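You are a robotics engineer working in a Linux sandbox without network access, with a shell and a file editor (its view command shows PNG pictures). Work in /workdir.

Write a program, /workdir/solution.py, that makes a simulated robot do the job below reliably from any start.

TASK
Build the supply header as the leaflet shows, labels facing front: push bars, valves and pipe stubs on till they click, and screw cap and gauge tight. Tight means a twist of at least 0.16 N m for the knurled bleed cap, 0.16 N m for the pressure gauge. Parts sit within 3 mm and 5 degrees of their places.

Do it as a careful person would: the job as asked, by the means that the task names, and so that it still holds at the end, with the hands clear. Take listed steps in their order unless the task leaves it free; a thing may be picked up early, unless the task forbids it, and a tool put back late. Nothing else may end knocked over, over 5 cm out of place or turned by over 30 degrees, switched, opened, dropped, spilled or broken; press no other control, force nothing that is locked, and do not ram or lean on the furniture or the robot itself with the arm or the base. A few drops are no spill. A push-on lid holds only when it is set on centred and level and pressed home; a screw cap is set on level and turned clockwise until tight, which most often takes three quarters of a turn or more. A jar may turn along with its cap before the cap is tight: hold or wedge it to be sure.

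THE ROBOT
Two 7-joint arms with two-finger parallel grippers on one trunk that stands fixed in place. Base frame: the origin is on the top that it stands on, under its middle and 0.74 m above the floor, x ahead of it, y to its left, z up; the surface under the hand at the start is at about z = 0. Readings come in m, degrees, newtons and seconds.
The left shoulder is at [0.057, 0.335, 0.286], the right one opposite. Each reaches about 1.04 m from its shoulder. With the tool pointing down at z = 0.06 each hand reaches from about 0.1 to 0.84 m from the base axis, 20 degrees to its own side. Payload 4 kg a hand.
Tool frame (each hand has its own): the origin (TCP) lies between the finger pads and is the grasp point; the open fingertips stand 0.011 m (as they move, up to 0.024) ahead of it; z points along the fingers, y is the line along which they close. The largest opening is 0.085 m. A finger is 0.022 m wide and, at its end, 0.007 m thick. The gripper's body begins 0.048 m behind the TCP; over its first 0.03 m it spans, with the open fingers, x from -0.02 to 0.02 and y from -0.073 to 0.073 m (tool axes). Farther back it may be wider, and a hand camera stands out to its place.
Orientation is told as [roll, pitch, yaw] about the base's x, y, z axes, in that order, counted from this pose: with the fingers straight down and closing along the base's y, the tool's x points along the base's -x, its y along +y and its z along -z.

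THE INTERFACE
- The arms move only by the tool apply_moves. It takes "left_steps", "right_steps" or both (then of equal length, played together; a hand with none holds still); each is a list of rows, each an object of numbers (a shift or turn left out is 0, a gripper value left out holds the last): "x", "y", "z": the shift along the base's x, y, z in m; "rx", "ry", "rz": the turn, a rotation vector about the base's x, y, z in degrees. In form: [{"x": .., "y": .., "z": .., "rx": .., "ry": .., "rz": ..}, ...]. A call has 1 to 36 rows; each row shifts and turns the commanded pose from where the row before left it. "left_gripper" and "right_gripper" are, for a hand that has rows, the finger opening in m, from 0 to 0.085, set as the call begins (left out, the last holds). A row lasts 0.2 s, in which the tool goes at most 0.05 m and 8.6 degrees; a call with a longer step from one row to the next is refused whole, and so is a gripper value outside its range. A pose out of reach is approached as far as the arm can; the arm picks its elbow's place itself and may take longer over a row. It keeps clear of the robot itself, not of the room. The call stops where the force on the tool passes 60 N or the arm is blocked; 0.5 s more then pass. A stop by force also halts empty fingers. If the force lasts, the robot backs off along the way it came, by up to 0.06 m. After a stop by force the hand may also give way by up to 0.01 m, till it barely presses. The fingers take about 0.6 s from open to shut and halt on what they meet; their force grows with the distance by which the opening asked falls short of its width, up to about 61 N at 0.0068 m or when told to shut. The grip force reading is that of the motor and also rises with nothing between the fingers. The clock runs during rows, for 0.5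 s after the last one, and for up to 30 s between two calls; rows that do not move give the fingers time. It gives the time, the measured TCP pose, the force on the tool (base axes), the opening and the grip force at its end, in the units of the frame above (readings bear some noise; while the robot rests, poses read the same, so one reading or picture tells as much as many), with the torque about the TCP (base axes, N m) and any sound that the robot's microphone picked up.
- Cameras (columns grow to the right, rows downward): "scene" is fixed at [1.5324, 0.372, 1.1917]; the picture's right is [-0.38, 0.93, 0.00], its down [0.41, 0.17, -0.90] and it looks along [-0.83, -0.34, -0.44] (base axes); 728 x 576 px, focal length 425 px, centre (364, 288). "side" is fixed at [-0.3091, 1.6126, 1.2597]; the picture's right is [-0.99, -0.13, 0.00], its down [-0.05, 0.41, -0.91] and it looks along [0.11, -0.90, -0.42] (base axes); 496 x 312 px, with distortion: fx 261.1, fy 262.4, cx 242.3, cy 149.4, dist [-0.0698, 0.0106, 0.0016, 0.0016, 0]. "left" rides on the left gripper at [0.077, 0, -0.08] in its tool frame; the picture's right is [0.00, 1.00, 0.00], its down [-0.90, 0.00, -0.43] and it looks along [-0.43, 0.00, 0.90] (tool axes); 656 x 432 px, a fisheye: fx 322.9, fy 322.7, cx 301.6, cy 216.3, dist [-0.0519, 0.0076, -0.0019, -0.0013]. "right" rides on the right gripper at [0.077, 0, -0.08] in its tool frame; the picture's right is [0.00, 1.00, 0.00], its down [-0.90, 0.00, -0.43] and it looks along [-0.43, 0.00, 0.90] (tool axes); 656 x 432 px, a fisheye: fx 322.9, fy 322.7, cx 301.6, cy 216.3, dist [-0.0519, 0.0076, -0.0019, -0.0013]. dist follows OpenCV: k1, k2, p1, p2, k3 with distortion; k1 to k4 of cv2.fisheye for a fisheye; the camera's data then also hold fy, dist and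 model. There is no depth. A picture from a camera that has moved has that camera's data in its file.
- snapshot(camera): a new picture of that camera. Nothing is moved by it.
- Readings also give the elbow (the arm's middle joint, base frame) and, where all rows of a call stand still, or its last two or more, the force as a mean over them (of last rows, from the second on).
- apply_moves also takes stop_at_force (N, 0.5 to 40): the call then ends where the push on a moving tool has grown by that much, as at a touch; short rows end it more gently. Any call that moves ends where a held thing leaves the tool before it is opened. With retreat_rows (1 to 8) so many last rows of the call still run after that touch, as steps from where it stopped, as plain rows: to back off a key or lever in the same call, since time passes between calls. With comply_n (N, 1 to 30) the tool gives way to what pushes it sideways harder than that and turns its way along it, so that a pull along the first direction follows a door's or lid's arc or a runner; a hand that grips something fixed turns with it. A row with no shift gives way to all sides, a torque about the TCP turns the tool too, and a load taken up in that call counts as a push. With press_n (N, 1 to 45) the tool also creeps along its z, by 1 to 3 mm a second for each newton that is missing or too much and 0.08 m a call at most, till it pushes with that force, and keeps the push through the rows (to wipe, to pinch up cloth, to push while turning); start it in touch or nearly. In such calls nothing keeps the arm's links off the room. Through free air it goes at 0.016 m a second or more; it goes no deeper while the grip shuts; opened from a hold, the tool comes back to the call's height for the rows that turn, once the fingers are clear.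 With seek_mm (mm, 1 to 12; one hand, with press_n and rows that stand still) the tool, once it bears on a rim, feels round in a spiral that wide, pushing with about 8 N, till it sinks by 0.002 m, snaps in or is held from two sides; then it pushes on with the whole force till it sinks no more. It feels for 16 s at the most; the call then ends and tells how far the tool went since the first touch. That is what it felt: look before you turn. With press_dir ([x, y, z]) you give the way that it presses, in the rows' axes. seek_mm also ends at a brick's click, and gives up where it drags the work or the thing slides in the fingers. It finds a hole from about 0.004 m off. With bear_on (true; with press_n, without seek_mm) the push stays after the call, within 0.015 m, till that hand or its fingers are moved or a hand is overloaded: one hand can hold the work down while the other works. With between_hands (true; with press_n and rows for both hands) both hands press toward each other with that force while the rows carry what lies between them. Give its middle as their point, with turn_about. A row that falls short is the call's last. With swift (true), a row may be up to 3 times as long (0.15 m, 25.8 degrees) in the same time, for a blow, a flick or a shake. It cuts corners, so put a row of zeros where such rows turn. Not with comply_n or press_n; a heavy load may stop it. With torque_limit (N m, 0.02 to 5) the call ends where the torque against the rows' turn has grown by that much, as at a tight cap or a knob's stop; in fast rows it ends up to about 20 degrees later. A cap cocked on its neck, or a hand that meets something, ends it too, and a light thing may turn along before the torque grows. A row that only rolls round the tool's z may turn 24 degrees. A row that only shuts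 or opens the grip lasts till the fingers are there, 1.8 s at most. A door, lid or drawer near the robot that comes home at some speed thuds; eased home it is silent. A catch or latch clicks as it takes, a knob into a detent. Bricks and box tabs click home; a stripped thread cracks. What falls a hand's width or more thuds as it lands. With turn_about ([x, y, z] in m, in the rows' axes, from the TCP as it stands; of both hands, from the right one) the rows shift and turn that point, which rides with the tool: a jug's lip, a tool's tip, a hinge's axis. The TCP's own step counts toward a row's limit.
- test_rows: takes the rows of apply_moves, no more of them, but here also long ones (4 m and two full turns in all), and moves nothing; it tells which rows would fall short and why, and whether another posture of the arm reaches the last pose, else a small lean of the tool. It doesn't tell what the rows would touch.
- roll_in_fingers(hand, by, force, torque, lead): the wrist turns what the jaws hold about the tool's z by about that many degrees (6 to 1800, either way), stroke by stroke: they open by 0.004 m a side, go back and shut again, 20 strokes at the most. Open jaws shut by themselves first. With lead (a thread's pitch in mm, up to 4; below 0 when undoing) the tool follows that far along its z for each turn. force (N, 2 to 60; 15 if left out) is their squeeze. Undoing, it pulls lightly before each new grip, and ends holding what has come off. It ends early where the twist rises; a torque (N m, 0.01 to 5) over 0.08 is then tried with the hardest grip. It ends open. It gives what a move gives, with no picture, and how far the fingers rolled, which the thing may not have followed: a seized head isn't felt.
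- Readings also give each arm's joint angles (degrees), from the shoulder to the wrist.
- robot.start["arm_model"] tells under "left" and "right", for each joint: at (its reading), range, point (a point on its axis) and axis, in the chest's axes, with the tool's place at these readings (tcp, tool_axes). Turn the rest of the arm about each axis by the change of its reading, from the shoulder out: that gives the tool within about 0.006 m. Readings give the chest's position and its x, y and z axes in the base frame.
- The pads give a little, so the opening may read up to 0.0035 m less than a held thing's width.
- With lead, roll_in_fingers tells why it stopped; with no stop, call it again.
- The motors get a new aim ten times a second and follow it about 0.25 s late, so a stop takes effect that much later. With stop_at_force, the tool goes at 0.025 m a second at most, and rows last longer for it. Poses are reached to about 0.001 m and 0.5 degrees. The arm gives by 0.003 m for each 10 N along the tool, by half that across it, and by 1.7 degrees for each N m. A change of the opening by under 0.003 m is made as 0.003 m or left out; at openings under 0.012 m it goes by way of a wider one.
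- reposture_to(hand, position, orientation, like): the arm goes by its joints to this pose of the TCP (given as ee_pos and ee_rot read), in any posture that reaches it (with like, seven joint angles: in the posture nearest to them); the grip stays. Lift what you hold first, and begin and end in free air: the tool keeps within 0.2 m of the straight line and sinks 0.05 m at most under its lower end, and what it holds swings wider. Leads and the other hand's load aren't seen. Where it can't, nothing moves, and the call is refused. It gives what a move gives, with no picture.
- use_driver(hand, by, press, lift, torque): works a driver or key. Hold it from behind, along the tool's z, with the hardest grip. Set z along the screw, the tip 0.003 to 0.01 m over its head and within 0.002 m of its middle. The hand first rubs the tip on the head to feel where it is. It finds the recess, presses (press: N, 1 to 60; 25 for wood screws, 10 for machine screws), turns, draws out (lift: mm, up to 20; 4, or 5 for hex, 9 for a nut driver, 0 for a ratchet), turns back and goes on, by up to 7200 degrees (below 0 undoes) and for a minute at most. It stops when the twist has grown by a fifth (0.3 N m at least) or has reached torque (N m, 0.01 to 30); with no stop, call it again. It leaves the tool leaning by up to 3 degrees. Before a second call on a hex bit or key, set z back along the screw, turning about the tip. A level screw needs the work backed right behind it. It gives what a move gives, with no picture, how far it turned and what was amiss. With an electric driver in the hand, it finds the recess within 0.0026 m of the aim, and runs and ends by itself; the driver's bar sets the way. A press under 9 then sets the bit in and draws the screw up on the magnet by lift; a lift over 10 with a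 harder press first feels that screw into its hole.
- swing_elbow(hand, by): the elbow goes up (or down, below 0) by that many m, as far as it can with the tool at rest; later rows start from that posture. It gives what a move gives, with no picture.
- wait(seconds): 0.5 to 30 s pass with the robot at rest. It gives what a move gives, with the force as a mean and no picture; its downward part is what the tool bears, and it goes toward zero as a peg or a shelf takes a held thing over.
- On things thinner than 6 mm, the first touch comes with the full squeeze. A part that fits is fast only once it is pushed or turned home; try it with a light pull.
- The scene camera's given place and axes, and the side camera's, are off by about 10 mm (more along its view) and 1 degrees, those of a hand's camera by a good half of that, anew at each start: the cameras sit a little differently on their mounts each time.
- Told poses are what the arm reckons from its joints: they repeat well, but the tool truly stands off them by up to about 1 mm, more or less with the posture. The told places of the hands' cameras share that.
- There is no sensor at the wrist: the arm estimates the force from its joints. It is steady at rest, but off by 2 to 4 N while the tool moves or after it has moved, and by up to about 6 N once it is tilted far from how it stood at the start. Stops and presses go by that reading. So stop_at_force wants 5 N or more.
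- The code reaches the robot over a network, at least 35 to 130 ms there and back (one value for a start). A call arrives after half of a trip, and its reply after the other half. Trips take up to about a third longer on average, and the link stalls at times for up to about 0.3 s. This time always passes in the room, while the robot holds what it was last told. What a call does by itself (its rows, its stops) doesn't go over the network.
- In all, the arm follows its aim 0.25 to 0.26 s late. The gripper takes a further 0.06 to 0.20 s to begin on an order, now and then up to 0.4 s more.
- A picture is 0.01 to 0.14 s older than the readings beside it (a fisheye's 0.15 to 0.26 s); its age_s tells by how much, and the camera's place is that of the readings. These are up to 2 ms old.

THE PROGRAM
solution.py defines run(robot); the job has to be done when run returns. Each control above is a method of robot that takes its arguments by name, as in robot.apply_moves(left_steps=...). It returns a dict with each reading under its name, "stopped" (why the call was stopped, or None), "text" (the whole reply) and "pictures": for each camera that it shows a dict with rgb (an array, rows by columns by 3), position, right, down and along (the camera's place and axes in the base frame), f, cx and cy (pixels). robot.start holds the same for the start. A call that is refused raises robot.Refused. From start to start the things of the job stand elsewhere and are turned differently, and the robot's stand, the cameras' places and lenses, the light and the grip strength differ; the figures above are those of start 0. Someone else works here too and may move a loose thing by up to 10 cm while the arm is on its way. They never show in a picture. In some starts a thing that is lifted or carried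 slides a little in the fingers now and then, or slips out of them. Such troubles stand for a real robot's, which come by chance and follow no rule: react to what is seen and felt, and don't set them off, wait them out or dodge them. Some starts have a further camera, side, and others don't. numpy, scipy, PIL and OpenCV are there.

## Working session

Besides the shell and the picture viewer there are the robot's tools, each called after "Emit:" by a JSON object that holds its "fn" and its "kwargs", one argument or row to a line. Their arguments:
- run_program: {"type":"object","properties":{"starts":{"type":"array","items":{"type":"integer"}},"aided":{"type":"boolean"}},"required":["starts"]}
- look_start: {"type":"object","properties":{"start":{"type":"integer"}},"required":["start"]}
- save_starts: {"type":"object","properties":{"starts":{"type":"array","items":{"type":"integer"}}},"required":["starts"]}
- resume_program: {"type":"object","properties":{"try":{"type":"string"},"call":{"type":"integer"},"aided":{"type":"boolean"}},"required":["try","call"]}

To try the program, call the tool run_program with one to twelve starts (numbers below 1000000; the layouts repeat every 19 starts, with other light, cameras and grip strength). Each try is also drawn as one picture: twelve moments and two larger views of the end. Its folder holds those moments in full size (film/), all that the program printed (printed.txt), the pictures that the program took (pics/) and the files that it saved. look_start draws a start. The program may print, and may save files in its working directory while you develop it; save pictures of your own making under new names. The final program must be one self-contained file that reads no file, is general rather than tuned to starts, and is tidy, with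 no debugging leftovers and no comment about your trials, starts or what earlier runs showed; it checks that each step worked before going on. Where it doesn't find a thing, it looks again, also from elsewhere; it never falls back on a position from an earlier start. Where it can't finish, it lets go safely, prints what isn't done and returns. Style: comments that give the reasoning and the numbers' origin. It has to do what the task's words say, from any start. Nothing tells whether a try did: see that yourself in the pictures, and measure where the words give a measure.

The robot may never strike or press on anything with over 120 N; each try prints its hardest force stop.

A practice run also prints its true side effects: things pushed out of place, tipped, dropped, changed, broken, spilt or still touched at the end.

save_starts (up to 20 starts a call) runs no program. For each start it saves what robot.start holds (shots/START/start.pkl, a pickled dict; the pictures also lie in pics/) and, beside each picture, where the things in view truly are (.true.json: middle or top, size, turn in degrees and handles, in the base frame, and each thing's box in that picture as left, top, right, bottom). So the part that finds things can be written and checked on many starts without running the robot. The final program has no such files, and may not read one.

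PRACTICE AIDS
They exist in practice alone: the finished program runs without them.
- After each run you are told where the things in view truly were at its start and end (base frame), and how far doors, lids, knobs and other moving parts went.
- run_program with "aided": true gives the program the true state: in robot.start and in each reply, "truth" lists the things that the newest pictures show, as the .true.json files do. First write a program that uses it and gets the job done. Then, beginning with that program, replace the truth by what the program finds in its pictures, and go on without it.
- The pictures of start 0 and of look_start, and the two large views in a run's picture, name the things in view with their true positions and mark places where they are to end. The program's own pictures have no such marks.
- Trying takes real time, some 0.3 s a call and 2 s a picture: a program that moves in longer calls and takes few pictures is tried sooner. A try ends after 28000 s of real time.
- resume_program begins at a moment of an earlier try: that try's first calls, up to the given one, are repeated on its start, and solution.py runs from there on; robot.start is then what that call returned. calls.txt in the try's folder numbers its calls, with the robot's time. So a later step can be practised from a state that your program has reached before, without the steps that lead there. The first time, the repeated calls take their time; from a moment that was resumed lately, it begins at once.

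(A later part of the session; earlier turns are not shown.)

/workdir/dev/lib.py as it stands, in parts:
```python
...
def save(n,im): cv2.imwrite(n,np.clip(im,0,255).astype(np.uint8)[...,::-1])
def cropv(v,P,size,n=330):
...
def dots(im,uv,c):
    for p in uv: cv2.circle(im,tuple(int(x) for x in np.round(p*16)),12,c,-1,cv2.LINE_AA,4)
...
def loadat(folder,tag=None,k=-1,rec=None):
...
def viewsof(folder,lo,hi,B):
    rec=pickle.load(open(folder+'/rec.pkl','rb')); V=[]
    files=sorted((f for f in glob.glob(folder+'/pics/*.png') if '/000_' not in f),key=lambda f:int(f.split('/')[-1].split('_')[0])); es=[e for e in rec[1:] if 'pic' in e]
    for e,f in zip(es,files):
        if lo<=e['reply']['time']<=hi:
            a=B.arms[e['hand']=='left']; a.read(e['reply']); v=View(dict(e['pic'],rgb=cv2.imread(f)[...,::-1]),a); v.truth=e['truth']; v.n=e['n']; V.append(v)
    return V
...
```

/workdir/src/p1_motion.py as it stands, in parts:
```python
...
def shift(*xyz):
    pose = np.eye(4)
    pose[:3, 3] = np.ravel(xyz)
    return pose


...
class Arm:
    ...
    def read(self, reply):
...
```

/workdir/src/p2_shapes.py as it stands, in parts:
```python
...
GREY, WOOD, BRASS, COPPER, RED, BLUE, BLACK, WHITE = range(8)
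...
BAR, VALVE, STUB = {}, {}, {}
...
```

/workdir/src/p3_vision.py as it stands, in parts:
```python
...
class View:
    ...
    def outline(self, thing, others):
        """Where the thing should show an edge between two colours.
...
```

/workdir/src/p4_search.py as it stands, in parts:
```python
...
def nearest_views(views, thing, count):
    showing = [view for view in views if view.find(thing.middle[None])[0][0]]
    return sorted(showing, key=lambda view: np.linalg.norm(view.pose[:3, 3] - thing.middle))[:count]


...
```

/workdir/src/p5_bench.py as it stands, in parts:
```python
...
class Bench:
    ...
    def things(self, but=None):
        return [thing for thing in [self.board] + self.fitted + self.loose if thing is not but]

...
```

Emit:
{"fn": "run_program", "kwargs": {
  "starts": [170,171,173,174,177,178,179,180,181,182,183,184],
  "aided": true
}}

```text
start 170: the program ran to its end; ended at 836 s after 409 calls; force stops 0; side effects: none; picture: runs/018_start170/film.png
truly, at the start (base frame, m): hot header bar middle [0.403, 0.598, 0.025], turned -74.0 degrees; cold header bar middle [0.424, 0.347, 0.025], turned -111.0 degrees; knurled bleed cap middle [0.317, 0.183, 0.009], turned -122.0 degrees; pressure gauge middle [0.408, 0.102, 0.018], turned -129.0 degrees; red valve middle [0.319, 0.576, 0.027], turned -95.0 degrees; red valve middle [0.312, 0.632, 0.027], turned -104.0 degrees; red valve middle [0.289, 0.688, 0.027], turned -68.0 degrees; red pipe stub middle [0.234, 0.166, 0.041], turned -116.0 degrees; red pipe stub middle [0.212, 0.122, 0.041], turned -116.0 degrees; red pipe stub middle [0.19, 0.077, 0.041], turned -116.0 degrees; blue valve middle [0.123, 0.516, 0.027], turned -61.0 degrees; blue valve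 middle [0.24, 0.59, 0.027], turned -89.0 degrees; blue valve middle [0.115, 0.589, 0.027], turned -57.0 degrees; blue pipe stub middle [0.189, 0.189, 0.041], turned -116.0 degrees; blue pipe stub middle [0.167, 0.144, 0.041], turned -116.0 degrees; blue pipe stub middle [0.145, 0.099, 0.041], turned -116.0 degrees
truly, at the end (base frame, m): hot header bar middle [0.307, 0.4, 0.049], turned -90.0 degrees; cold header bar middle [0.223, 0.4, 0.049], turned -90.0 degrees; knurled bleed cap middle [0.307, 0.317, 0.064], turned -92.0 degrees; pressure gauge middle [0.223, 0.317, 0.073], turned -98.0 degrees; red valve middle [0.303, 0.485, 0.082], turned -89.0 degrees; red valve middle [0.303, 0.371, 0.082], turned -91.0 degrees; red valve middle [0.303, 0.428, 0.082], turned -91.0 degrees; red pipe stub middle [0.308, 0.428, 0.125], turned -29.0 degrees; red pipe stub middle [0.308, 0.485, 0.125], turned -28.0 degrees; red pipe stub middle [0.307, 0.371, 0.125], turned -38.0 degrees; blue valve middle [0.219, 0.485, 0.082], turned -91.0 degrees; blue valve middle [0.219, 0.428, 0.082], turned -90.0 degrees; blue valve middle [0.219, 0.371, 0.082], turned -89.0 degrees; blue pipe stub middle [0.224, 0.486, 0.125], turned -11.0 degrees; blue pipe stub middle [0.223, 0.428, 0.125], turned 51.0 degrees; blue pipe stub middle [0.224, 0.371, 0.125], turned 6.0 degrees

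start 171: the program ran to its end; ended at 939 s after 442 calls; force stops 0; side effects: none; picture: runs/018_start171/film.png
truly, at the start (base frame, m): hot header bar middle [0.414, 0.428, 0.025], turned -94.0 degrees; cold header bar middle [0.425, 0.166, 0.025], turned -81.0 degrees; knurled bleed cap middle [0.349, 0.123, 0.009], turned -80.0 degrees; pressure gauge middle [0.307, -0.03, 0.018], turned 30.0 degrees; red valve middle [0.345, 0.481, 0.027], turned -78.0 degrees; red valve middle [0.352, 0.55, 0.027], turned -85.0 degrees; red valve middle [0.328, 0.61, 0.027], turned -88.0 degrees; red pipe stub middle [0.146, 0.166, 0.041], turned -53.0 degrees; red pipe stub middle [0.176, 0.125, 0.041], turned -53.0 degrees; red pipe stub middle [0.206, 0.085, 0.041], turned -53.0 degrees; blue valve middle [0.141, 0.509, 0.027], turned -106.0 degrees; blue valve middle [0.232, 0.488, 0.027], turned -83.0 degrees; blue valve middle [0.13, 0.562, 0.012], turned -79.0 degrees; blue pipe stub middle [0.106, 0.136, 0.041], turned -53.0 degrees; blue pipe stub middle [0.136, 0.096, 0.041], turned -53.0 degrees; blue pipe stub middle [0.166, 0.055, 0.041], turned -53.0 degrees
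truly, at the end (base frame, m): hot header bar middle [0.307, 0.3, 0.049], turned -90.0 degrees; cold header bar middle [0.223, 0.3, 0.049], turned -90.0 degrees; knurled bleed cap middle [0.307, 0.217, 0.065], turned -126.0 degrees; pressure gauge middle [0.223, 0.217, 0.073], turned 14.0 degrees; red valve middle [0.302, 0.385, 0.082], turned -90.0 degrees; red valve middle [0.302, 0.328, 0.082], turned -91.0 degrees; red valve middle [0.303, 0.271, 0.082], turned -91.0 degrees; red pipe stub middle [0.307, 0.385, 0.125], turned 17.0 degrees; red pipe stub middle [0.307, 0.328, 0.125], turned 63.0 degrees; red pipe stub middle [0.307, 0.271, 0.125], turned -6.0 degrees; blue valve middle [0.219, 0.328, 0.082], turned -89.0 degrees; blue valve middle [0.219, 0.271, 0.082], turned -90.0 degrees; blue valve middle [0.218, 0.385, 0.082], turned -90.0 degrees; blue pipe stub middle [0.223, 0.385, 0.125], turned 33.0 degrees; blue pipe stub middle [0.223, 0.328, 0.125], turned 5.0 degrees; blue pipe stub middle [0.223, 0.271, 0.125], turned -8.0 degrees

start 173: the program ran to its end; ended at 893 s after 426 calls; force stops 1, the hardest at 60 N; side effects: none; picture: runs/018_start173/film.png
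truly, at the start (base frame, m): hot header bar middle [0.419, 0.54, 0.013], turned 89.0 degrees; cold header bar middle [0.412, 0.26, 0.025], turned -97.0 degrees; knurled bleed cap middle [0.316, 0.12, 0.009], turned -94.0 degrees; pressure gauge middle [0.407, 0.092, 0.018], turned -142.0 degrees; red valve middle [0.352, 0.585, 0.027], turned -89.0 degrees; red valve middle [0.313, 0.638, 0.027], turned -75.0 degrees; red valve middle [0.391, 0.694, 0.027], turned -78.0 degrees; red pipe stub middle [0.222, 0.21, 0.041], turned -100.0 degrees; red pipe stub middle [0.213, 0.161, 0.041], turned -100.0 degrees; red pipe stub middle [0.205, 0.112, 0.041], turned -100.0 degrees; blue valve middle [0.116, 0.578, 0.027], turned -112.0 degrees; blue valve middle [0.241, 0.627, 0.027], turned -69.0 degrees; blue valve middle [0.122, 0.681, 0.027], turned -79.0 degrees; blue pipe stub middle [0.173, 0.219, 0.041], turned -100.0 degrees; blue pipe stub middle [0.164, 0.17, 0.041], turned -100.0 degrees; blue pipe stub middle [0.156, 0.12, 0.041], turned -100.0 degrees
truly, at the end (base frame, m): hot header bar middle [0.307, 0.4, 0.049], turned -90.0 degrees; cold header bar middle [0.223, 0.4, 0.049], turned -90.0 degrees; knurled bleed cap middle [0.307, 0.317, 0.064], turned -63.0 degrees; pressure gauge middle [0.223, 0.317, 0.073], turned -124.0 degrees; red valve middle [0.303, 0.485, 0.082], turned -90.0 degrees; red valve middle [0.303, 0.428, 0.082], turned -91.0 degrees; red valve middle [0.303, 0.371, 0.082], turned -90.0 degrees; red pipe stub middle [0.307, 0.485, 0.125], turned -25.0 degrees; red pipe stub middle [0.307, 0.428, 0.125], turned 18.0 degrees; red pipe stub middle [0.307, 0.371, 0.125], turned -25.0 degrees; blue valve middle [0.219, 0.485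, 0.082], turned -91.0 degrees; blue valve middle [0.219, 0.371, 0.082], turned -90.0 degrees; blue valve middle [0.219, 0.428, 0.082], turned -90.0 degrees; blue pipe stub middle [0.223, 0.485, 0.125], turned 26.0 degrees; blue pipe stub middle [0.223, 0.428, 0.125], turned 22.0 degrees; blue pipe stub middle [0.223, 0.371, 0.125], turned 8.0 degrees

start 174: the program ran to its end; ended at 1019 s after 485 calls; force stops 0; side effects: none; picture: runs/018_start174/film.png
truly, at the start (base frame, m): hot header bar middle [0.437, 0.449, 0.025], turned -100.0 degrees; cold header bar middle [0.442, 0.152, 0.025], turned -82.0 degrees; knurled bleed cap middle [0.338, 0.087, 0.009], turned -29.0 degrees; pressure gauge middle [0.327, -0.028, 0.018], turned -84.0 degrees; red valve middle [0.332, 0.506, 0.027], turned -63.0 degrees; red valve middle [0.321, 0.564, 0.027], turned -94.0 degrees; red valve middle [0.305, 0.614, 0.027], turned -94.0 degrees; red pipe stub middle [0.225, 0.059, 0.041], turned -116.0 degrees; red pipe stub middle [0.203, 0.014, 0.041], turned -116.0 degrees; red pipe stub middle [0.181, -0.031, 0.041], turned -116.0 degrees; blue valve middle [0.122, 0.479, 0.027], turned -84.0 degrees; blue valve middle [0.213, 0.532, 0.012], turned -167.0 degrees; blue valve middle [0.166, 0.61, 0.027], turned -102.0 degrees; blue pipe stub middle [0.18, 0.08, 0.041], turned -116.0 degrees; blue pipe stub middle [0.158, 0.035, 0.041], turned -116.0 degrees; blue pipe stub middle [0.136, -0.01, 0.041], turned -116.0 degrees
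truly, at the end (base frame, m): hot header bar middle [0.307, 0.3, 0.049], turned -90.0 degrees; cold header bar middle [0.223, 0.3, 0.049], turned -90.0 degrees; knurled bleed cap middle [0.307, 0.217, 0.064], turned -28.0 degrees; pressure gauge middle [0.223, 0.217, 0.073], turned -143.0 degrees; red valve middle [0.302, 0.271, 0.082], turned -90.0 degrees; red valve middle [0.303, 0.328, 0.082], turned -91.0 degrees; red valve middle [0.303, 0.385, 0.082], turned -91.0 degrees; red pipe stub middle [0.307, 0.271, 0.125], turned -68.0 degrees; red pipe stub middle [0.308, 0.385, 0.125], turned -16.0 degrees; red pipe stub middle [0.307, 0.328, 0.125], turned -100.0 degrees; blue valve middle [0.219, 0.328, 0.082], turned -89.0 degrees; blue valve middle [0.219, 0.385, 0.082], turned -91.0 degrees; blue valve middle [0.218, 0.271, 0.082], turned -90.0 degrees; blue pipe stub middle [0.223, 0.328, 0.125], turned -55.0 degrees; blue pipe stub middle [0.223, 0.271, 0.125], turned -11.0 degrees; blue pipe stub middle [0.224, 0.385, 0.125], turned -25.0 degrees

start 177: the program ran to its end; ended at 1033 s after 457 calls; force stops 0; side effects: none; picture: runs/018_start177/film.png
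truly, at the start (base frame, m): hot header bar middle [0.416, 0.269, 0.013], turned -76.0 degrees; cold header bar middle [0.449, -0.065, 0.025], turned -91.0 degrees; knurled bleed cap middle [0.26, -0.1, 0.009], turned -116.0 degrees; pressure gauge middle [0.245, -0.194, 0.018], turned -118.0 degrees; red valve middle [0.316, 0.308, 0.027], turned -90.0 degrees; red valve middle [0.321, 0.352, 0.027], turned -92.0 degrees; red valve middle [0.285, 0.413, 0.027], turned -101.0 degrees; red pipe stub middle [0.165, -0.095, 0.041], turned -109.0 degrees; red pipe stub middle [0.148, -0.143, 0.041], turned -109.0 degrees; red pipe stub middle [0.132, -0.19, 0.041], turned -109.0 degrees; blue valve middle [0.213, 0.299, 0.027], turned -98.0 degrees; blue valve middle [0.177, 0.382, 0.027], turned -89.0 degrees; blue valve middle [0.231, 0.415, 0.027], turned -90.0 degrees; blue pipe stub middle [0.118, -0.079, 0.041], turned -109.0 degrees; blue pipe stub middle [0.101, -0.126, 0.041], turned -109.0 degrees; blue pipe stub middle [0.085, -0.173, 0.041], turned -109.0 degrees
truly, at the end (base frame, m): hot header bar middle [0.307, 0.1, 0.049], turned -90.0 degrees; cold header bar middle [0.223, 0.1, 0.049], turned -90.0 degrees; knurled bleed cap middle [0.307, 0.017, 0.064], turned -100.0 degrees; pressure gauge middle [0.223, 0.017, 0.073], turned -38.0 degrees; red valve middle [0.303, 0.185, 0.082], turned -90.0 degrees; red valve middle [0.303, 0.128, 0.082], turned -93.0 degrees; red valve middle [0.303, 0.071, 0.082], turned -91.0 degrees; red pipe stub middle [0.307, 0.071, 0.125], turned -75.0 degrees; red pipe stub middle [0.307, 0.126, 0.125], turned -95.0 degrees; red pipe stub middle [0.307, 0.185, 0.125], turned 96.0 degrees; blue valve middle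 [0.219, 0.128, 0.082], turned -92.0 degrees; blue valve middle [0.219, 0.185, 0.082], turned -88.0 degrees; blue valve middle [0.219, 0.071, 0.082], turned -90.0 degrees; blue pipe stub middle [0.223, 0.128, 0.125], turned -95.0 degrees; blue pipe stub middle [0.223, 0.071, 0.125], turned -79.0 degrees; blue pipe stub middle [0.223, 0.185, 0.125], turned 173.0 degrees

start 178: the program ran to its end; ended at 1003 s after 466 calls; force stops 0; side effects: none; picture: runs/018_start178/film.png
truly, at the start (base frame, m): hot header bar middle [0.408, 0.437, 0.025], turned -84.0 degrees; cold header bar middle [0.44, 0.134, 0.025], turned -101.0 degrees; knurled bleed cap middle [0.302, 0.123, 0.009], turned -90.0 degrees; pressure gauge middle [0.352, 0.016, 0.018], turned 130.0 degrees; red valve middle [0.325, 0.501, 0.027], turned -103.0 degrees; red valve middle [0.304, 0.554, 0.027], turned -96.0 degrees; red valve middle [0.39, 0.589, 0.027], turned -95.0 degrees; red pipe stub middle [0.243, 0.102, 0.041], turned -89.0 degrees; red pipe stub middle [0.244, 0.052, 0.041], turned -89.0 degrees; red pipe stub middle [0.245, 0.002, 0.041], turned -89.0 degrees; blue valve middle [0.127, 0.467, 0.012], turned 19.0 degrees; blue valve middle [0.244, 0.534, 0.027], turned -98.0 degrees; blue valve middle [0.13, 0.589, 0.012], turned -168.0 degrees; blue pipe stub middle [0.193, 0.101, 0.041], turned -89.0 degrees; blue pipe stub middle [0.194, 0.051, 0.041], turned -89.0 degrees; blue pipe stub middle [0.195, 0.001, 0.041], turned -89.0 degrees
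truly, at the end (base frame, m): hot header bar middle [0.307, 0.3, 0.049], turned -90.0 degrees; cold header bar middle [0.223, 0.3, 0.049], turned -90.0 degrees; knurled bleed cap middle [0.307, 0.217, 0.064], turned -87.0 degrees; pressure gauge middle [0.223, 0.217, 0.073], turned 159.0 degrees; red valve middle [0.303, 0.328, 0.082], turned -92.0 degrees; red valve middle [0.303, 0.385, 0.082], turned -89.0 degrees; red valve middle [0.303, 0.271, 0.082], turned -89.0 degrees; red pipe stub middle [0.307, 0.328, 0.125], turned -133.0 degrees; red pipe stub middle [0.307, 0.271, 0.125], turned -45.0 degrees; red pipe stub middle [0.307, 0.385, 0.125], turned 29.0 degrees; blue valve middle [0.219, 0.385, 0.082], turned -90.0 degrees; blue valve middle [0.219, 0.271, 0.082], turned -90.0 degrees; blue valve middle [0.219, 0.328, 0.082], turned -90.0 degrees; blue pipe stub middle [0.223, 0.328, 0.125], turned -6.0 degrees; blue pipe stub middle [0.224, 0.385, 0.125], turned -2.0 degrees; blue pipe stub middle [0.223, 0.271, 0.125], turned -18.0 degrees

start 179: the program ran to its end; ended at 991 s after 468 calls; force stops 1, the hardest at 60 N; side effects: none; picture: runs/018_start179/film.png
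truly, at the start (base frame, m): hot header bar middle [0.435, 0.235, 0.025], turned -79.0 degrees; cold header bar middle [0.444, -0.048, 0.025], turned -85.0 degrees; knurled bleed cap middle [0.371, -0.146, 0.009], turned -88.0 degrees; pressure gauge middle [0.295, -0.226, 0.018], turned -61.0 degrees; red valve middle [0.316, 0.308, 0.027], turned -99.0 degrees; red valve middle [0.335, 0.36, 0.027], turned -97.0 degrees; red valve middle [0.359, 0.423, 0.012], turned -71.0 degrees; red pipe stub middle [0.163, -0.108, 0.041], turned -89.0 degrees; red pipe stub middle [0.164, -0.158, 0.041], turned -89.0 degrees; red pipe stub middle [0.165, -0.208, 0.041], turned -89.0 degrees; blue valve middle [0.13, 0.261, 0.027], turned -87.0 degrees; blue valve middle [0.246, 0.354, 0.027], turned -105.0 degrees; blue valve middle [0.249, 0.408, 0.027], turned -92.0 degrees; blue pipe stub middle [0.113, -0.108, 0.041], turned -89.0 degrees; blue pipe stub middle [0.114, -0.158, 0.041], turned -89.0 degrees; blue pipe stub middle [0.115, -0.208, 0.041], turned -89.0 degrees
truly, at the end (base frame, m): hot header bar middle [0.307, 0.1, 0.049], turned -90.0 degrees; cold header bar middle [0.223, 0.1, 0.049], turned -90.0 degrees; knurled bleed cap middle [0.307, 0.017, 0.064], turned -69.0 degrees; pressure gauge middle [0.223, 0.017, 0.073], turned 161.0 degrees; red valve middle [0.303, 0.128, 0.082], turned -91.0 degrees; red valve middle [0.303, 0.071, 0.082], turned -89.0 degrees; red valve middle [0.303, 0.185, 0.082], turned -88.0 degrees; red pipe stub middle [0.307, 0.071, 0.125], turned -56.0 degrees; red pipe stub middle [0.307, 0.128, 0.125], turned -59.0 degrees; red pipe stub middle [0.307, 0.186, 0.125], turned 133.0 degrees; blue valve middle [0.219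, 0.185, 0.082], turned -90.0 degrees; blue valve middle [0.219, 0.128, 0.082], turned -90.0 degrees; blue valve middle [0.219, 0.071, 0.082], turned -90.0 degrees; blue pipe stub middle [0.223, 0.071, 0.125], turned -60.0 degrees; blue pipe stub middle [0.223, 0.128, 0.125], turned -69.0 degrees; blue pipe stub middle [0.223, 0.185, 0.125], turned 148.0 degrees
A red valve stays turned by 3 degrees.

start 180: the program ran to its end; ended at 1217 s after 577 calls; force stops 0; side effects: none; picture: runs/018_start180/film.png
truly, at the start (base frame, m): hot header bar middle [0.404, 0.52, 0.025], turned -66.0 degrees; cold header bar middle [0.417, 0.2, 0.025], turned -90.0 degrees; knurled bleed cap middle [0.338, 0.198, 0.009], turned -102.0 degrees; pressure gauge middle [0.361, 0.103, 0.018], turned -89.0 degrees; red valve middle [0.301, 0.584, 0.027], turned -96.0 degrees; red valve middle [0.393, 0.665, 0.027], turned -88.0 degrees; red valve middle [0.297, 0.702, 0.027], turned -69.0 degrees; red pipe stub middle [0.253, 0.186, 0.041], turned -94.0 degrees; red pipe stub middle [0.25, 0.136, 0.041], turned -94.0 degrees; red pipe stub middle [0.246, 0.086, 0.041], turned -94.0 degrees; blue valve middle [0.128, 0.502, 0.012], turned 32.0 degrees; blue valve middle [0.19, 0.63, 0.027], turned -88.0 degrees; blue valve middle [0.116, 0.627, 0.027], turned -123.0 degrees; blue pipe stub middle [0.203, 0.19, 0.041], turned -94.0 degrees; blue pipe stub middle [0.2, 0.14, 0.041], turned -94.0 degrees; blue pipe stub middle [0.196, 0.09, 0.041], turned -94.0 degrees
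truly, at the end (base frame, m): hot header bar middle [0.307, 0.4, 0.049], turned -90.0 degrees; cold header bar middle [0.223, 0.4, 0.049], turned -90.0 degrees; knurled bleed cap middle [0.307, 0.317, 0.064], turned -56.0 degrees; pressure gauge middle [0.223, 0.317, 0.073], turned -76.0 degrees; red valve middle [0.303, 0.485, 0.082], turned -89.0 degrees; red valve middle [0.303, 0.371, 0.082], turned -90.0 degrees; red valve middle [0.303, 0.429, 0.082], turned -91.0 degrees; red pipe stub middle [0.307, 0.485, 0.125], turned -18.0 degrees; red pipe stub middle [0.308, 0.43, 0.125], turned 14.0 degrees; red pipe stub middle [0.307, 0.371, 0.125], turned -19.0 degrees; blue valve middle [0.218, 0.485, 0.082], turned -91.0 degrees; blue valve middle [0.219, 0.371, 0.082], turned -90.0 degrees; blue valve middle [0.219, 0.428, 0.082], turned -90.0 degrees; blue pipe stub middle [0.222, 0.486, 0.125], turned 17.0 degrees; blue pipe stub middle [0.223, 0.428, 0.125], turned 58.0 degrees; blue pipe stub middle [0.223, 0.371, 0.125], turned 12.0 degrees
A blue valve stays turned by -2 degrees.

start 181: the program ran to its end; ended at 872 s after 418 calls; force stops 0; side effects: none; picture: runs/018_start181/film.png
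truly, at the start (base frame, m): hot header bar middle [0.459, 0.236, 0.025], turned -90.0 degrees; cold header bar middle [0.425, -0.046, 0.013], turned 100.0 degrees; knurled bleed cap middle [0.35, -0.12, 0.009], turned -90.0 degrees; pressure gauge middle [0.42, -0.241, 0.018], turned -78.0 degrees; red valve middle [0.318, 0.302, 0.027], turned -114.0 degrees; red valve middle [0.398, 0.345, 0.027], turned -91.0 degrees; red valve middle [0.341, 0.383, 0.027], turned -111.0 degrees; red pipe stub middle [0.263, -0.108, 0.041], turned -74.0 degrees; red pipe stub middle [0.278, -0.156, 0.041], turned -74.0 degrees; red pipe stub middle [0.292, -0.204, 0.041], turned -74.0 degrees; blue valve middle [0.125, 0.241, 0.027], turned -89.0 degrees; blue valve middle [0.161, 0.307, 0.027], turned -96.0 degrees; blue valve middle [0.203, 0.394, 0.027], turned -58.0 degrees; blue pipe stub middle [0.215, -0.122, 0.041], turned -74.0 degrees; blue pipe stub middle [0.23, -0.17, 0.041], turned -74.0 degrees; blue pipe stub middle [0.244, -0.218, 0.041], turned -74.0 degrees
truly, at the end (base frame, m): hot header bar middle [0.307, 0.1, 0.049], turned -90.0 degrees; cold header bar middle [0.223, 0.1, 0.049], turned -90.0 degrees; knurled bleed cap middle [0.307, 0.017, 0.064], turned -59.0 degrees; pressure gauge middle [0.223, 0.017, 0.073], turned -2.0 degrees; red valve middle [0.303, 0.185, 0.082], turned -90.0 degrees; red valve middle [0.303, 0.128, 0.082], turned -91.0 degrees; red valve middle [0.303, 0.071, 0.082], turned -90.0 degrees; red pipe stub middle [0.307, 0.071, 0.125], turned -63.0 degrees; red pipe stub middle [0.307, 0.129, 0.125], turned -74.0 degrees; red pipe stub middle [0.307, 0.186, 0.125], turned -55.0 degrees; blue valve middle [0.218, 0.185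, 0.082], turned -90.0 degrees; blue valve middle [0.219, 0.131, 0.082], turned -126.0 degrees; blue valve middle [0.219, 0.071, 0.082], turned -90.0 degrees; blue pipe stub middle [0.223, 0.128, 0.125], turned -56.0 degrees; blue pipe stub middle [0.223, 0.071, 0.125], turned -65.0 degrees; blue pipe stub middle [0.223, 0.185, 0.125], turned -16.0 degrees

start 182: the program ran to its end; ended at 983 s after 474 calls; force stops 0; side effects: none; picture: runs/018_start182/film.png
truly, at the start (base frame, m): hot header bar middle [0.4, 0.266, 0.013], turned -95.0 degrees; cold header bar middle [0.414, -0.062, 0.025], turned -97.0 degrees; knurled bleed cap middle [0.334, -0.159, 0.009], turned 177.0 degrees; pressure gauge middle [0.386, -0.236, 0.018], turned -93.0 degrees; red valve middle [0.285, 0.287, 0.027], turned -70.0 degrees; red valve middle [0.318, 0.36, 0.027], turned -86.0 degrees; red valve middle [0.298, 0.407, 0.027], turned -81.0 degrees; red pipe stub middle [0.153, -0.114, 0.041], turned -58.0 degrees; red pipe stub middle [0.179, -0.157, 0.041], turned -58.0 degrees; red pipe stub middle [0.206, -0.199, 0.041], turned -58.0 degrees; blue valve middle [0.129, 0.184, 0.027], turned -69.0 degrees; blue valve middle [0.14, 0.25, 0.027], turned -77.0 degrees; blue valve middle [0.179, 0.38, 0.027], turned -101.0 degrees; blue pipe stub middle [0.11, -0.141, 0.041], turned -58.0 degrees; blue pipe stub middle [0.137, -0.183, 0.041], turned -58.0 degrees; blue pipe stub middle [0.163, -0.226, 0.041], turned -58.0 degrees
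truly, at the end (base frame, m): hot header bar middle [0.307, 0.1, 0.049], turned -90.0 degrees; cold header bar middle [0.223, 0.1, 0.049], turned -90.0 degrees; knurled bleed cap middle [0.307, 0.017, 0.064], turned -154.0 degrees; pressure gauge middle [0.223, 0.017, 0.073], turned -30.0 degrees; red valve middle [0.302, 0.071, 0.082], turned -88.0 degrees; red valve middle [0.303, 0.128, 0.082], turned -92.0 degrees; red valve middle [0.303, 0.185, 0.082], turned -91.0 degrees; red pipe stub middle [0.308, 0.184, 0.125], turned 8.0 degrees; red pipe stub middle [0.308, 0.127, 0.125], turned -48.0 degrees; red pipe stub middle [0.306, 0.07, 0.125], turned -26.0 degrees; blue valve middle [0.219, 0.128, 0.082], turned -90.0 degrees; blue valve middle [0.219, 0.185, 0.082], turned -89.0 degrees; blue valve middle [0.219, 0.071, 0.082], turned -90.0 degrees; blue pipe stub middle [0.223, 0.071, 0.125], turned -42.0 degrees; blue pipe stub middle [0.223, 0.128, 0.125], turned -32.0 degrees; blue pipe stub middle [0.223, 0.185, 0.125], turned -105.0 degrees

start 183: the program ran to its end; ended at 2090 s after 1029 calls; force stops 0; side effects: none; picture: runs/018_start183/film.png
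truly, at the start (base frame, m): hot header bar middle [0.417, 0.409, 0.025], turned -108.0 degrees; cold header bar middle [0.428, 0.111, 0.025], turned -87.0 degrees; knurled bleed cap middle [0.296, 0.048, 0.009], turned -120.0 degrees; pressure gauge middle [0.328, -0.028, 0.018], turned -122.0 degrees; red valve middle [0.313, 0.472, 0.012], turned -151.0 degrees; red valve middle [0.29, 0.545, 0.027], turned -80.0 degrees; red valve middle [0.314, 0.604, 0.027], turned -114.0 degrees; red pipe stub middle [0.189, 0.084, 0.041], turned -94.0 degrees; red pipe stub middle [0.186, 0.034, 0.041], turned -94.0 degrees; red pipe stub middle [0.182, -0.016, 0.041], turned -94.0 degrees; blue valve middle [0.112, 0.464, 0.012], turned 6.0 degrees; blue valve middle [0.133, 0.558, 0.027], turned -82.0 degrees; blue valve middle [0.226, 0.536, 0.027], turned -118.0 degrees; blue pipe stub middle [0.139, 0.087, 0.041], turned -94.0 degrees; blue pipe stub middle [0.136, 0.038, 0.041], turned -94.0 degrees; blue pipe stub middle [0.132, -0.012, 0.041], turned -94.0 degrees
truly, at the end (base frame, m): hot header bar middle [0.307, 0.3, 0.049], turned -90.0 degrees; cold header bar middle [0.223, 0.3, 0.049], turned -90.0 degrees; knurled bleed cap middle [0.307, 0.217, 0.064], turned -120.0 degrees; pressure gauge middle [0.223, 0.217, 0.073], turned -125.0 degrees; red valve middle [0.303, 0.385, 0.082], turned -91.0 degrees; red valve middle [0.303, 0.328, 0.082], turned -90.0 degrees; red valve middle [0.303, 0.271, 0.082], turned -90.0 degrees; red pipe stub middle [0.308, 0.386, 0.125], turned -21.0 degrees; red pipe stub middle [0.308, 0.271, 0.125], turned -52.0 degrees; red pipe stub middle [0.307, 0.328, 0.125], turned -139.0 degrees; blue valve middle [0.219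, 0.385, 0.082], turned -90.0 degrees; blue valve middle [0.219, 0.271, 0.082], turned -91.0 degrees; blue valve middle [0.219, 0.328, 0.082], turned -90.0 degrees; blue pipe stub middle [0.224, 0.328, 0.125], turned -20.0 degrees; blue pipe stub middle [0.224, 0.386, 0.125], turned 0.0 degrees; blue pipe stub middle [0.223, 0.271, 0.125], turned -29.0 degrees

start 184: the program ran to its end; ended at 922 s after 434 calls; force stops 0; side effects: none; picture: runs/018_start184/film.png
truly, at the start (base frame, m): hot header bar middle [0.417, 0.493, 0.025], turned -84.0 degrees; cold header bar middle [0.458, 0.173, 0.025], turned -87.0 degrees; knurled bleed cap middle [0.294, 0.097, 0.009], turned 50.0 degrees; pressure gauge middle [0.26, -0.017, 0.018], turned -79.0 degrees; red valve middle [0.341, 0.489, 0.027], turned -81.0 degrees; red valve middle [0.306, 0.565, 0.027], turned -74.0 degrees; red valve middle [0.331, 0.621, 0.027], turned -89.0 degrees; red pipe stub middle [0.152, 0.159, 0.041], turned -79.0 degrees; red pipe stub middle [0.162, 0.11, 0.041], turned -79.0 degrees; red pipe stub middle [0.171, 0.061, 0.041], turned -79.0 degrees; blue valve middle [0.144, 0.497, 0.027], turned -99.0 degrees; blue valve middle [0.128, 0.547, 0.027], turned -74.0 degrees; blue valve middle [0.21, 0.563, 0.012], turned -35.0 degrees; blue pipe stub middle [0.103, 0.149, 0.041], turned -79.0 degrees; blue pipe stub middle [0.113, 0.1, 0.041], turned -79.0 degrees; blue pipe stub middle [0.122, 0.051, 0.041], turned -79.0 degrees
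truly, at the end (base frame, m): hot header bar middle [0.307, 0.3, 0.049], turned -90.0 degrees; cold header bar middle [0.223, 0.3, 0.049], turned -90.0 degrees; knurled bleed cap middle [0.307, 0.217, 0.064], turned 46.0 degrees; pressure gauge middle [0.223, 0.217, 0.073], turned -79.0 degrees; red valve middle [0.303, 0.385, 0.082], turned -90.0 degrees; red valve middle [0.303, 0.328, 0.082], turned -90.0 degrees; red valve middle [0.303, 0.271, 0.082], turned -90.0 degrees; red pipe stub middle [0.308, 0.385, 0.125], turned 55.0 degrees; red pipe stub middle [0.308, 0.328, 0.125], turned 62.0 degrees; red pipe stub middle [0.307, 0.271, 0.125], turned -26.0 degrees; blue valve middle [0.219, 0.328, 0.082], turned -90.0 degrees; blue valve middle [0.219, 0.271, 0.082], turned -90.0 degrees; blue valve middle [0.219, 0.385, 0.082], turned -89.0 degrees; blue pipe stub middle [0.223, 0.385, 0.125], turned 68.0 degrees; blue pipe stub middle [0.224, 0.271, 0.125], turned -10.0 degrees; blue pipe stub middle [0.223, 0.328, 0.125], turned -39.0 degrees
```

```bash
cd /workdir; grep -v -E "^ *[0-9.]+     [a-z]" runs/018_start181/log.txt | sed -n '/blue valve/,$p' | cut -c1-220 | tail -100
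```

```text
 641.6 blue valve left cost 10.8 from [0.203, 0.393, 0.027] lean 30/30 yaw -164/163 w 27 tip 38 seat
 655.9   locate 0.9 0.95 (-0.3 -0.9 -0.0|-0.0 -0.0 -0.7) true(-0.2 1.5 0.0|yaw -0.1 tilt 0/0)
 660.8   grip (-0.5 0.7 -0.3|-0.3 0.0 -0.2) -1.8
 667.5   hand col 0.94 loose 0.87 (0.4 0.5 0.1|-0.0 0.5 0.1) true(0.3 0.1 -0.4|yaw -0.2 tilt 0/0)
 667.5   header 0.81 (-0.4 -0.3 0.5|0.1 -0.0 -0.0)
 670.3   above (-0.5 0.5 22.3|-0.3 -0.0 0.2) true(1.0 0.4 0.4|yaw -0.2 tilt 0/0)
 671.7   touch (-0.3 1.0 9.8|-0.3 -0.1 0.1) [-1.6  0.9 -7.8]
 673.8   press 32 True (-0.2 0.5 -0.3|0.2 0.1 -0.2) [-2.91  4.95 19.89]
 684.5   header 0.84 (0.7 0.8 -0.3|-0.0 -0.0 -0.0)
 684.5   inspect 0.93 0.5 true(-0.2 -0.2 -0.0|yaw -0.0 tilt 0/0)
 684.5   yaw 0.5 true(-0.2 -0.2 -0.0|yaw -0.0 tilt 0/0)
 684.5 blue valve left cost 11.0 from [0.163, 0.304, 0.027] lean 30/30 yaw -161/163 w 27 tip 38 seat
 695.5   locate 0.89 0.94 (-0.4 -0.9 0.1|0.0 -0.0 -1.9) true(-1.1 4.2 -0.1|yaw -40.2 tilt 0/0)
 700.5   grip (0.4 -1.0 0.3|-0.0 0.3 0.2) -1.8
 706.2   hand col 0.90 loose 0.88 (-0.4 0.4 -0.5|0.2 -0.2 -1.1) true(-0.1 3.4 0.5|yaw -35.8 tilt 1/0)
 706.2   header 0.8 (-0.5 -0.7 0.2|-0.1 0.0 0.2)
 708.6   above (-0.3 0.5 21.8|-0.0 0.2 0.2) true(0.7 3.1 0.1|yaw -36.4 tilt 1/0)
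 710.1   touch (0.2 -0.2 10.0|-0.1 0.0 0.1) [-2.   0.8 -7.2]
 712.4   press 32 True (0.5 0.3 -0.4|0.1 0.6 -0.0) [-0.45  3.41 19.22]
 722.9   header 0.85 (0.6 0.5 0.3|-0.0 0.0 -0.1)
 722.9   inspect 0.88 0.0 true(-0.3 3.1 -0.4|yaw -36.1 tilt 0/0)
 722.9   yaw 0.7 true(-0.3 3.1 -0.4|yaw -36.1 tilt 0/0)
 722.9 blue valve left cost 9.6 from [0.125, 0.241, 0.027] lean 30/30 yaw 164/163 w 27 tip 34 seat
 732.1   locate 0.92 0.95 (-0.7 -0.2 -0.0|-0.0 -0.0 0.2) true(0.6 0.6 0.0|yaw 0.1 tilt 0/0)
 737.1   grip (0.5 0.6 -0.7|0.1 -0.0 -0.1) -1.8
 742.6   hand col 0.90 loose 0.82 (-0.2 0.8 -0.7|-0.0 0.1 0.3) true(-0.4 0.1 0.9|yaw -0.3 tilt 0/0)
 742.6   header 0.74 (-0.7 -0.5 0.1|-0.1 0.0 0.1)
 745.0   above (0.0 -0.0 22.6|-0.1 -0.1 0.1) true(-0.6 -0.3 0.1|yaw -0.3 tilt 0/0)
 746.5   touch (-0.3 0.9 9.7|-0.1 -0.2 0.0) [-0.1  1.8 -7. ]
 748.7   press 32 True (0.0 0.6 -0.2|0.2 -0.0 0.0) [ 0.57  4.04 18.8 ]
 759.4   header 0.82 (0.6 0.5 -0.2|0.0 -0.0 -0.1)
 759.4   inspect 0.95 -0.1 true(-1.1 0.1 -0.2|yaw -0.1 tilt 0/0)
 759.4   yaw -1.0 true(-1.1 0.1 -0.2|yaw -0.1 tilt 0/0)
 759.4 blue stub left cost 0.4 from [0.23, -0.17, 0.04] lean 0/0 yaw 112/120 w 17 tip 37 seat
 766.2   locate 0.78 0.9 (-0.4 0.3 0.0|0.0 -0.0 0.0) true(0.7 0.0 0.6|yaw 0.0 tilt 0/0)
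 771.2   grip (-1.1 -0.2 -0.1|0.0 -0.1 -0.1) -0.4
 775.9   hand col 0.96 loose 0.61 (-0.0 0.3 0.0|0.1 -0.4 0.0) true(0.4 -0.4 0.6|yaw 0.0 tilt 0/1)
 775.9   header 0.9 (-0.6 0.1 -0.4|0.1 -0.1 -0.0)
 778.7   above (0.7 -0.8 22.2|0.3 0.2 0.1) true(0.5 -0.6 0.5|yaw 0.0 tilt 0/0)
 780.6   touch (-0.0 0.2 0.8|0.2 0.2 0.1) [-1.8 -0.1  0.2]
 782.8   press 32 True (0.5 -0.9 -0.3|0.1 0.0 -0.0) [-4.27  4.76 27.61]
 791.7   header 0.88 (0.4 0.1 -0.1|0.0 0.0 0.1)
 791.7   inspect 0.93 0.6 true(-0.4 -0.3 -0.1|yaw 0.0 tilt 0/0)
 791.7   yaw 0.4 true(-0.1 -0.2 -0.1|yaw -0.1 tilt 0/0)
 791.7 blue stub left cost 0.4 from [0.216, -0.122, 0.04] lean 0/0 yaw 102/120 w 17 tip 37 seat
 798.5   locate 0.76 0.9 (-0.5 0.3 0.0|-0.0 0.0 -0.0) true(-0.1 -0.0 0.6|yaw 0.0 tilt 0/0)
 803.7   grip (0.7 0.2 0.4|0.1 0.3 -0.0) -0.4
 809.2   hand col 0.96 loose 0.52 (-0.1 -0.0 -0.3|-0.1 -1.0 -0.0) true(0.8 0.0 0.3|yaw 0.0 tilt 1/0)
 809.2   header 0.84 (-0.5 -0.5 0.5|-0.0 -0.1 0.0)
 811.9   above (0.9 -0.1 22.4|-0.0 0.0 0.0) true(0.3 0.2 0.2|yaw 0.0 tilt 1/0)
 813.8   touch (-0.3 0.2 0.6|-0.0 0.0 0.0) [-1.4  0.4  0.2]
 816.0   press 32 True (0.3 -0.6 -0.8|-0.1 -0.1 -0.1) [-3.99  4.22 27.76]
 824.9   header 0.86 (0.5 0.1 -0.6|0.0 0.1 0.0)
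 824.9   inspect 0.92 1.0 true(-0.3 0.1 0.1|yaw 0.0 tilt 0/0)
 824.9   yaw 2.5 true(-0.0 2.2 0.1|yaw -36.1 tilt 0/0)
 824.9 blue stub left cost 1.0 from [0.244, -0.218, 0.04] lean 0/0 yaw 62/120 w 17 tip 37 seat
 830.7   locate 0.81 0.91 (-0.1 0.2 -0.0|0.0 0.0 -0.0) true(0.4 0.3 0.6|yaw 0.0 tilt 0/0)
 835.8   grip (-0.5 -0.4 -1.1|-0.1 0.0 0.0) -0.4
 842.1   hand col 0.98 loose 0.55 (-0.2 0.1 0.0|0.2 -1.2 0.0) true(0.4 -0.3 -0.1|yaw 0.0 tilt 0/0)
 842.1   header 0.87 (-0.6 -0.3 0.6|-0.0 -0.0 0.1)
 844.5   above (0.2 0.2 22.9|-0.2 -0.0 0.4) true(0.2 0.4 -0.2|yaw 0.0 tilt 1/0)
 846.3   touch (-0.4 0.5 0.6|-0.2 -0.0 0.3) [-0.4  0.5  0.3]
 848.5   press 32 True (0.6 -0.2 -0.5|-0.2 0.0 0.1) [-2.73  4.85 28.42]
 857.8   header 0.85 (0.9 0.4 -0.2|0.0 0.0 -0.2)
 857.8   inspect 0.93 -0.0 true(-0.5 -0.0 -0.1|yaw 0.0 tilt 0/0)
 857.8   yaw -0.3 true(-1.2 0.1 -0.1|yaw -0.1 tilt 0/0)
 871.6 real 3481
```

```bash
cd /workdir; for s in 170 171 173 174 177 178 179 180 181 182 183 184; do echo == $s; grep -E "TROUBLE|TOP|SLID|SEEK|ASIDE|TURN|shoved|tour" runs/018_start$s/log.txt | cut -c1-200; done
```

```text
== 170
 551.1   SEEK (0.3 -0.0 1.8|-0.4 0.7 -0.0) [ 0.04 -1.86  5.09]
 702.8   TURN left cost 1.3 TURN from [0.219, 0.486, 0.082] lean 0 yaw -135 at [224. 486. 124.] by [0. 0. 0.] -1.0
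== 171
 146.0   SLID
 168.7   TOP 30 False (0.2 -0.1 1.0|0.4 0.0 0.0) [-2.14 -8.37 27.39]
 172.3   TOP 45 True (-0.0 -0.9 0.1|0.3 0.1 -0.0) [ -4.23 -17.28  43.97]
== 173
 731.4   SEEK (-0.5 -0.3 10.6|-0.8 -0.8 -0.3) [ 2.32 -0.53  5.24]
== 174
  93.1 TROUBLE the red bar is no longer where it was
== 177
 720.9   SEEK (-0.2 -1.9 0.6|0.5 -0.7 -0.5) [-0.76  3.51  8.12]
== 178
== 179
 574.6   TURN left cost 0.7 TURN from [0.302, 0.185, 0.082] lean 0 yaw 135 at [307. 185. 124.] by [0. 0. 0.] -1.1
 595.3   TURN left cost 0.7 TURN from [0.303, 0.185, 0.082] lean 0 yaw 135 at [307. 185. 124.] by [0. 0. 0.] -1.1
 616.5   TURN left cost 0.7 TURN from [0.303, 0.185, 0.082] lean 0 yaw 135 at [307. 185. 124.] by [0. 0. 0.] -1.1
== 180
 134.0   TOP 30 False (0.2 0.5 25.5|-0.3 0.0 -0.1) [-4.19 -2.21 28.9 ]
 137.6   TOP 45 False (0.2 0.7 25.5|-0.5 -0.1 -0.1) [-5.8  -4.04 44.43]
 139.4 TROUBLE the red bar did not click
 613.6   SEEK (-0.1 -0.8 5.6|-0.1 -0.2 -0.3) [-0.76 -2.28  5.  ]
 735.8   SEEK (-1.4 1.4 0.8|-0.7 -0.7 -0.9) [ 0.03 -1.    7.47]
 758.8   TURN left cost 4.7 TURN from [0.303, 0.429, 0.082] lean 0 yaw -150 at [307. 429. 124.] by [0. 0. 0.] -0.7
 864.2   SEEK (-1.4 -0.9 11.8|-0.9 -0.3 -0.1) [ 1.22 -0.93  4.98]
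 999.5   TURN left cost 1.3 TURN from [0.219, 0.486, 0.082] lean 0 yaw -135 at [223. 486. 124.] by [0. 0. 0.] -1.0
1020.9   TURN left cost 1.3 TURN from [0.219, 0.486, 0.082] lean 0 yaw -135 at [223. 486. 124.] by [0. 0. 0.] -1.0
1042.2   TURN left cost 1.3 TURN from [0.219, 0.486, 0.082] lean 0 yaw -135 at [223. 486. 124.] by [0. 0. 0.] -1.0
1178.5   SEEK (-1.6 -1.2 0.8|0.1 -0.8 -1.3) [-1.05 -1.9   7.77]
1202.6   TURN left cost 5.3 TURN from [0.219, 0.486, 0.082] lean 0 yaw -135 at [223. 486. 124.] by [0. 0. 0.] -1.5
== 181
== 182
 492.6   TURN right cost 0.2 TURN from [0.303, 0.07, 0.082] lean 0 yaw -135 at [307.  70. 124.] by [0. 0. 0.] -0.9
 624.5   TURN left cost 4.7 TURN from [0.303, 0.07, 0.082] lean 0 yaw 135 at [307.  70. 124.] by [0. 0. 0.] -0.9
 645.7   TURN left cost 4.7 TURN from [0.303, 0.07, 0.082] lean 0 yaw 135 at [307.  70. 124.] by [0. 0. 0.] -0.9
 666.7   TURN left cost 4.7 TURN from [0.303, 0.07, 0.082] lean 0 yaw 135 at [307.  70. 124.] by [0. 0. 0.] -0.9
== 183
 439.7   SEEK (7.5 4.4 32.9|-0.2 -2.1 2.4) [ 1.98 -0.23  7.4 ]
 439.7 TROUBLE the red valve does not go in
 700.3 TROUBLE left arm: stopped in row 10 (left hand): the held thing left the tool; the commanded pose is now the measured one
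 892.1   SEEK (1.7 -2.6 32.8|0.9 0.0 -0.3) [-1.54 -0.17  7.89]
 892.1 TROUBLE the red valve does not go in
 912.5   ASIDE the red valve met something as it was put down
 920.0   ASIDE the red valve met something as it was put down
 925.8   ASIDE left arm: stopped in row 16 (left hand): the held thing left the tool; the commanded pose is now the measured one
1037.6 TROUBLE right arm: no way to [0.392 0.134 0.108]
1162.6 TROUBLE left arm: stopped in row 19 (left hand): the held thing left the tool; the commanded pose is now the measured one
1344.0   SEEK (0.2 -0.6 1.1|0.2 0.8 0.0) [-0.97  0.46  6.08]
1476.5   TURN left cost 3.2 TURN from [0.22, 0.272, 0.083] lean 10 yaw 165 at [228. 271. 124.] by [ 0.  0. -0.] -1.0
1590.1 TROUBLE left arm: stopped in row 8 (left hand): the held thing left the tool; the commanded pose is now the measured one
1731.4   SLID
1756.8 TROUBLE left arm: stopped in row 10 (left hand): the held thing left the tool; the commanded pose is now the measured one
2000.0   SEEK (-3.1 -0.5 -0.0|-0.4 -0.8 -0.2) [-0.54  0.79  7.28]
== 184
 176.2   SEEK (-0.8 -0.8 5.9|0.0 -0.4 -0.0) [ 0.4  -2.09  7.46]
 905.0   SEEK (-1.0 -2.3 0.8|-0.2 0.1 0.2) [-0.25 -0.37  5.64]
```

```bash
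cd /workdir; grep -E "^ *[0-9.]+     [a-z]" runs/018_start181/log.txt | cut -c1-200 | head -30; grep -E "blue valve" runs/018_start181/log.txt | head; cat /tmp/v1.py; cat /tmp/v2.py
```

```text
  73.0     board 1 [0.79 0.3 ] [0.268 0.092 0.022] [ 0. -0.  1.]
  73.0     rack 0 [0.82 0.82] [ 0.254 -0.163  0.012] [-0. -0.  1.]
  73.0     red bar 0 [0.78 0.82] [0.46  0.235 0.025] [-0.  0.  1.]
  73.0     blue bar 0 [0.83 0.81] [ 0.426 -0.046  0.013] [ 1.  0. -0.]
  73.0     red valve 0 [0.87 0.82] [0.341 0.383 0.027] [0. 0. 1.]
  73.0     red valve 0 [0.88 0.86] [0.398 0.345 0.027] [-0.  0.  1.]
  73.0     red valve 0 [0.88 0.88] [0.318 0.301 0.027] [0. 0. 1.]
  73.0     blue valve 0 [0.89 0.87] [0.203 0.393 0.027] [ 0. -0.  1.]
  73.0     blue valve 0 [0.82 0.7 ] [0.162 0.304 0.027] [ 0. -0.  1.]
  73.0     blue valve 5 [0.91 0.87] [0.125 0.241 0.027] [ 0. -0.  1.]
  73.0     gauge 0 [0.85 0.96] [ 0.421 -0.242  0.017] [-0. -0.  1.]
  73.0     red stub 0 [0.72 0.9 ] [ 0.277 -0.156  0.04 ] [-0. -0.  1.]
  73.0     red stub 0 [0.82 0.92] [ 0.263 -0.108  0.04 ] [-0.  0.  1.]
  73.0     blue stub 0 [0.8  0.92] [ 0.229 -0.171  0.04 ] [-0. -0.  1.]
  73.0     blue stub 0 [0.88 0.93] [ 0.215 -0.122  0.04 ] [-0.  0.  1.]
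  73.0     blue stub 0 [0.87 0.82] [ 0.243 -0.219  0.04 ] [-0. -0.  1.]
  73.0     red stub 0 [0.8  0.89] [ 0.292 -0.205  0.04 ] [-0. -0.  1.]
  73.0     bleed cap 1 [0.89 0.94] [ 0.35  -0.12   0.009] [ 0.  0. -1.]
  73.0     blue valve 0 [0.89 0.87] [0.203 0.393 0.027] [ 0. -0.  1.]
  73.0     blue valve 0 [0.82 0.7 ] [0.162 0.304 0.027] [ 0. -0.  1.]
  73.0     blue valve 5 [0.91 0.87] [0.125 0.241 0.027] [ 0. -0.  1.]
 641.6 blue valve left cost 10.8 from [0.203, 0.393, 0.027] lean 30/30 yaw -164/163 w 27 tip 38 seat
 684.5 blue valve left cost 11.0 from [0.163, 0.304, 0.027] lean 30/30 yaw -161/163 w 27 tip 38 seat
 722.9 blue valve left cost 9.6 from [0.125, 0.241, 0.027] lean 30/30 yaw 164/163 w 27 tip 34 seat
# v1.py run start t0 t1 name-or-xyz [size] : close-ups
exec(open('/workdir/dev/lib.py').read())
run,st,t0,t1,what=sys.argv[1:6]; size=float(sys.argv[6]) if len(sys.argv)>6 else .08; N=int(sys.argv[7]) if len(sys.argv)>7 else 8
f=f'runs/{run}_start{st}'
B,v,p,e=loadat(f,'take',0)
V=viewsof(f,float(t0),float(t1),B)
if ',' in what: c=np.array(eval(what))*MM
else: c=np.array([t for t in V[-1].truth if what in t['name']][0]['centre'])
print(c,len(V))
class T: middle=c
ims=[cropv(v,c,size,240)[0] for v in nearest_views(V,T,N)]
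ims+=[ims[0]*0]*(N-len(ims))
save('/tmp/a.png',np.vstack([np.hstack(ims[i:i+4]) for i in range(0,N,4)]))
exec(open('/workdir/dev/lib.py').read())
rows=[]
for a in sys.argv[2:]:
    st,t,xyz=a.split(':'); c=np.array(eval(xyz))*MM
    B,V,seats,e=surveyat(sys.argv[1],st,float(t))
    class T: middle=c
    p=min(B.loose,key=lambda p:np.linalg.norm(p.middle-c)); print(st,len(V),p.kind.name,p.middle.round(3),p.pose[:3,:3].round(2).tolist(),B.board.middle.round(3))
    ims=[]
    for i,v in enumerate(nearest_views(V,T,8)[::2]):
        im,to=cropv(v,c,.3 if 'bar' in p.kind.name else .16,260)
        if i%2==0: dots(im,to(v.outline(p,B.things(but=p))[0]),(0,255,0))
        ims.append(im)
    ims+=[ims[0]*0]*(4-len(ims)); rows.append(np.hstack(ims))
save('/tmp/a.png',np.vstack(rows))
```

```bash
cd /workdir; export OMP_NUM_THREADS=1 OPENBLAS_NUM_THREADS=1; cat > /tmp/w1.py <<'EOF'
exec(open('/workdir/dev/lib.py').read())
f='runs/018_start181'
L=[x for x in loadat(f,None,None) if 690<x[3]['reply']['time']<726 or 820<x[3]['reply']['time']<826]
B=L[0][0]; V=viewsof(f,0,74,B); p=L[0][2]
rows=[]
ims=[]
for v in nearest_views(V,p,5):
    im,to=cropv(v,p.middle,.1,240); dots(im,to(v.outline(p,B.things(but=p))[0]),(0,255,0)); ims.append(im)
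rows.append(np.hstack(ims)); ims=[]
for B,v,p,e in L:
    if p.kind is STUB[BLUE]: p=min(B.fitted,key=lambda q:np.linalg.norm(q.middle-p.middle))
    if e['tag']=='inspect': p.pose=shift(.223,.128,.055)
    im,to=cropv(v,p.middle,.1,240); dots(im,to(v.outline(p,B.things(but=p))[0]),(0,255,0)); ims.append(im)
ims+=[ims[0]*0]*(5-len(ims)); rows.append(np.hstack(ims[:5]))
save('/tmp/a.png',np.vstack(rows))
EOF
python3 /tmp/w1.py
```

```text
(no output)
```

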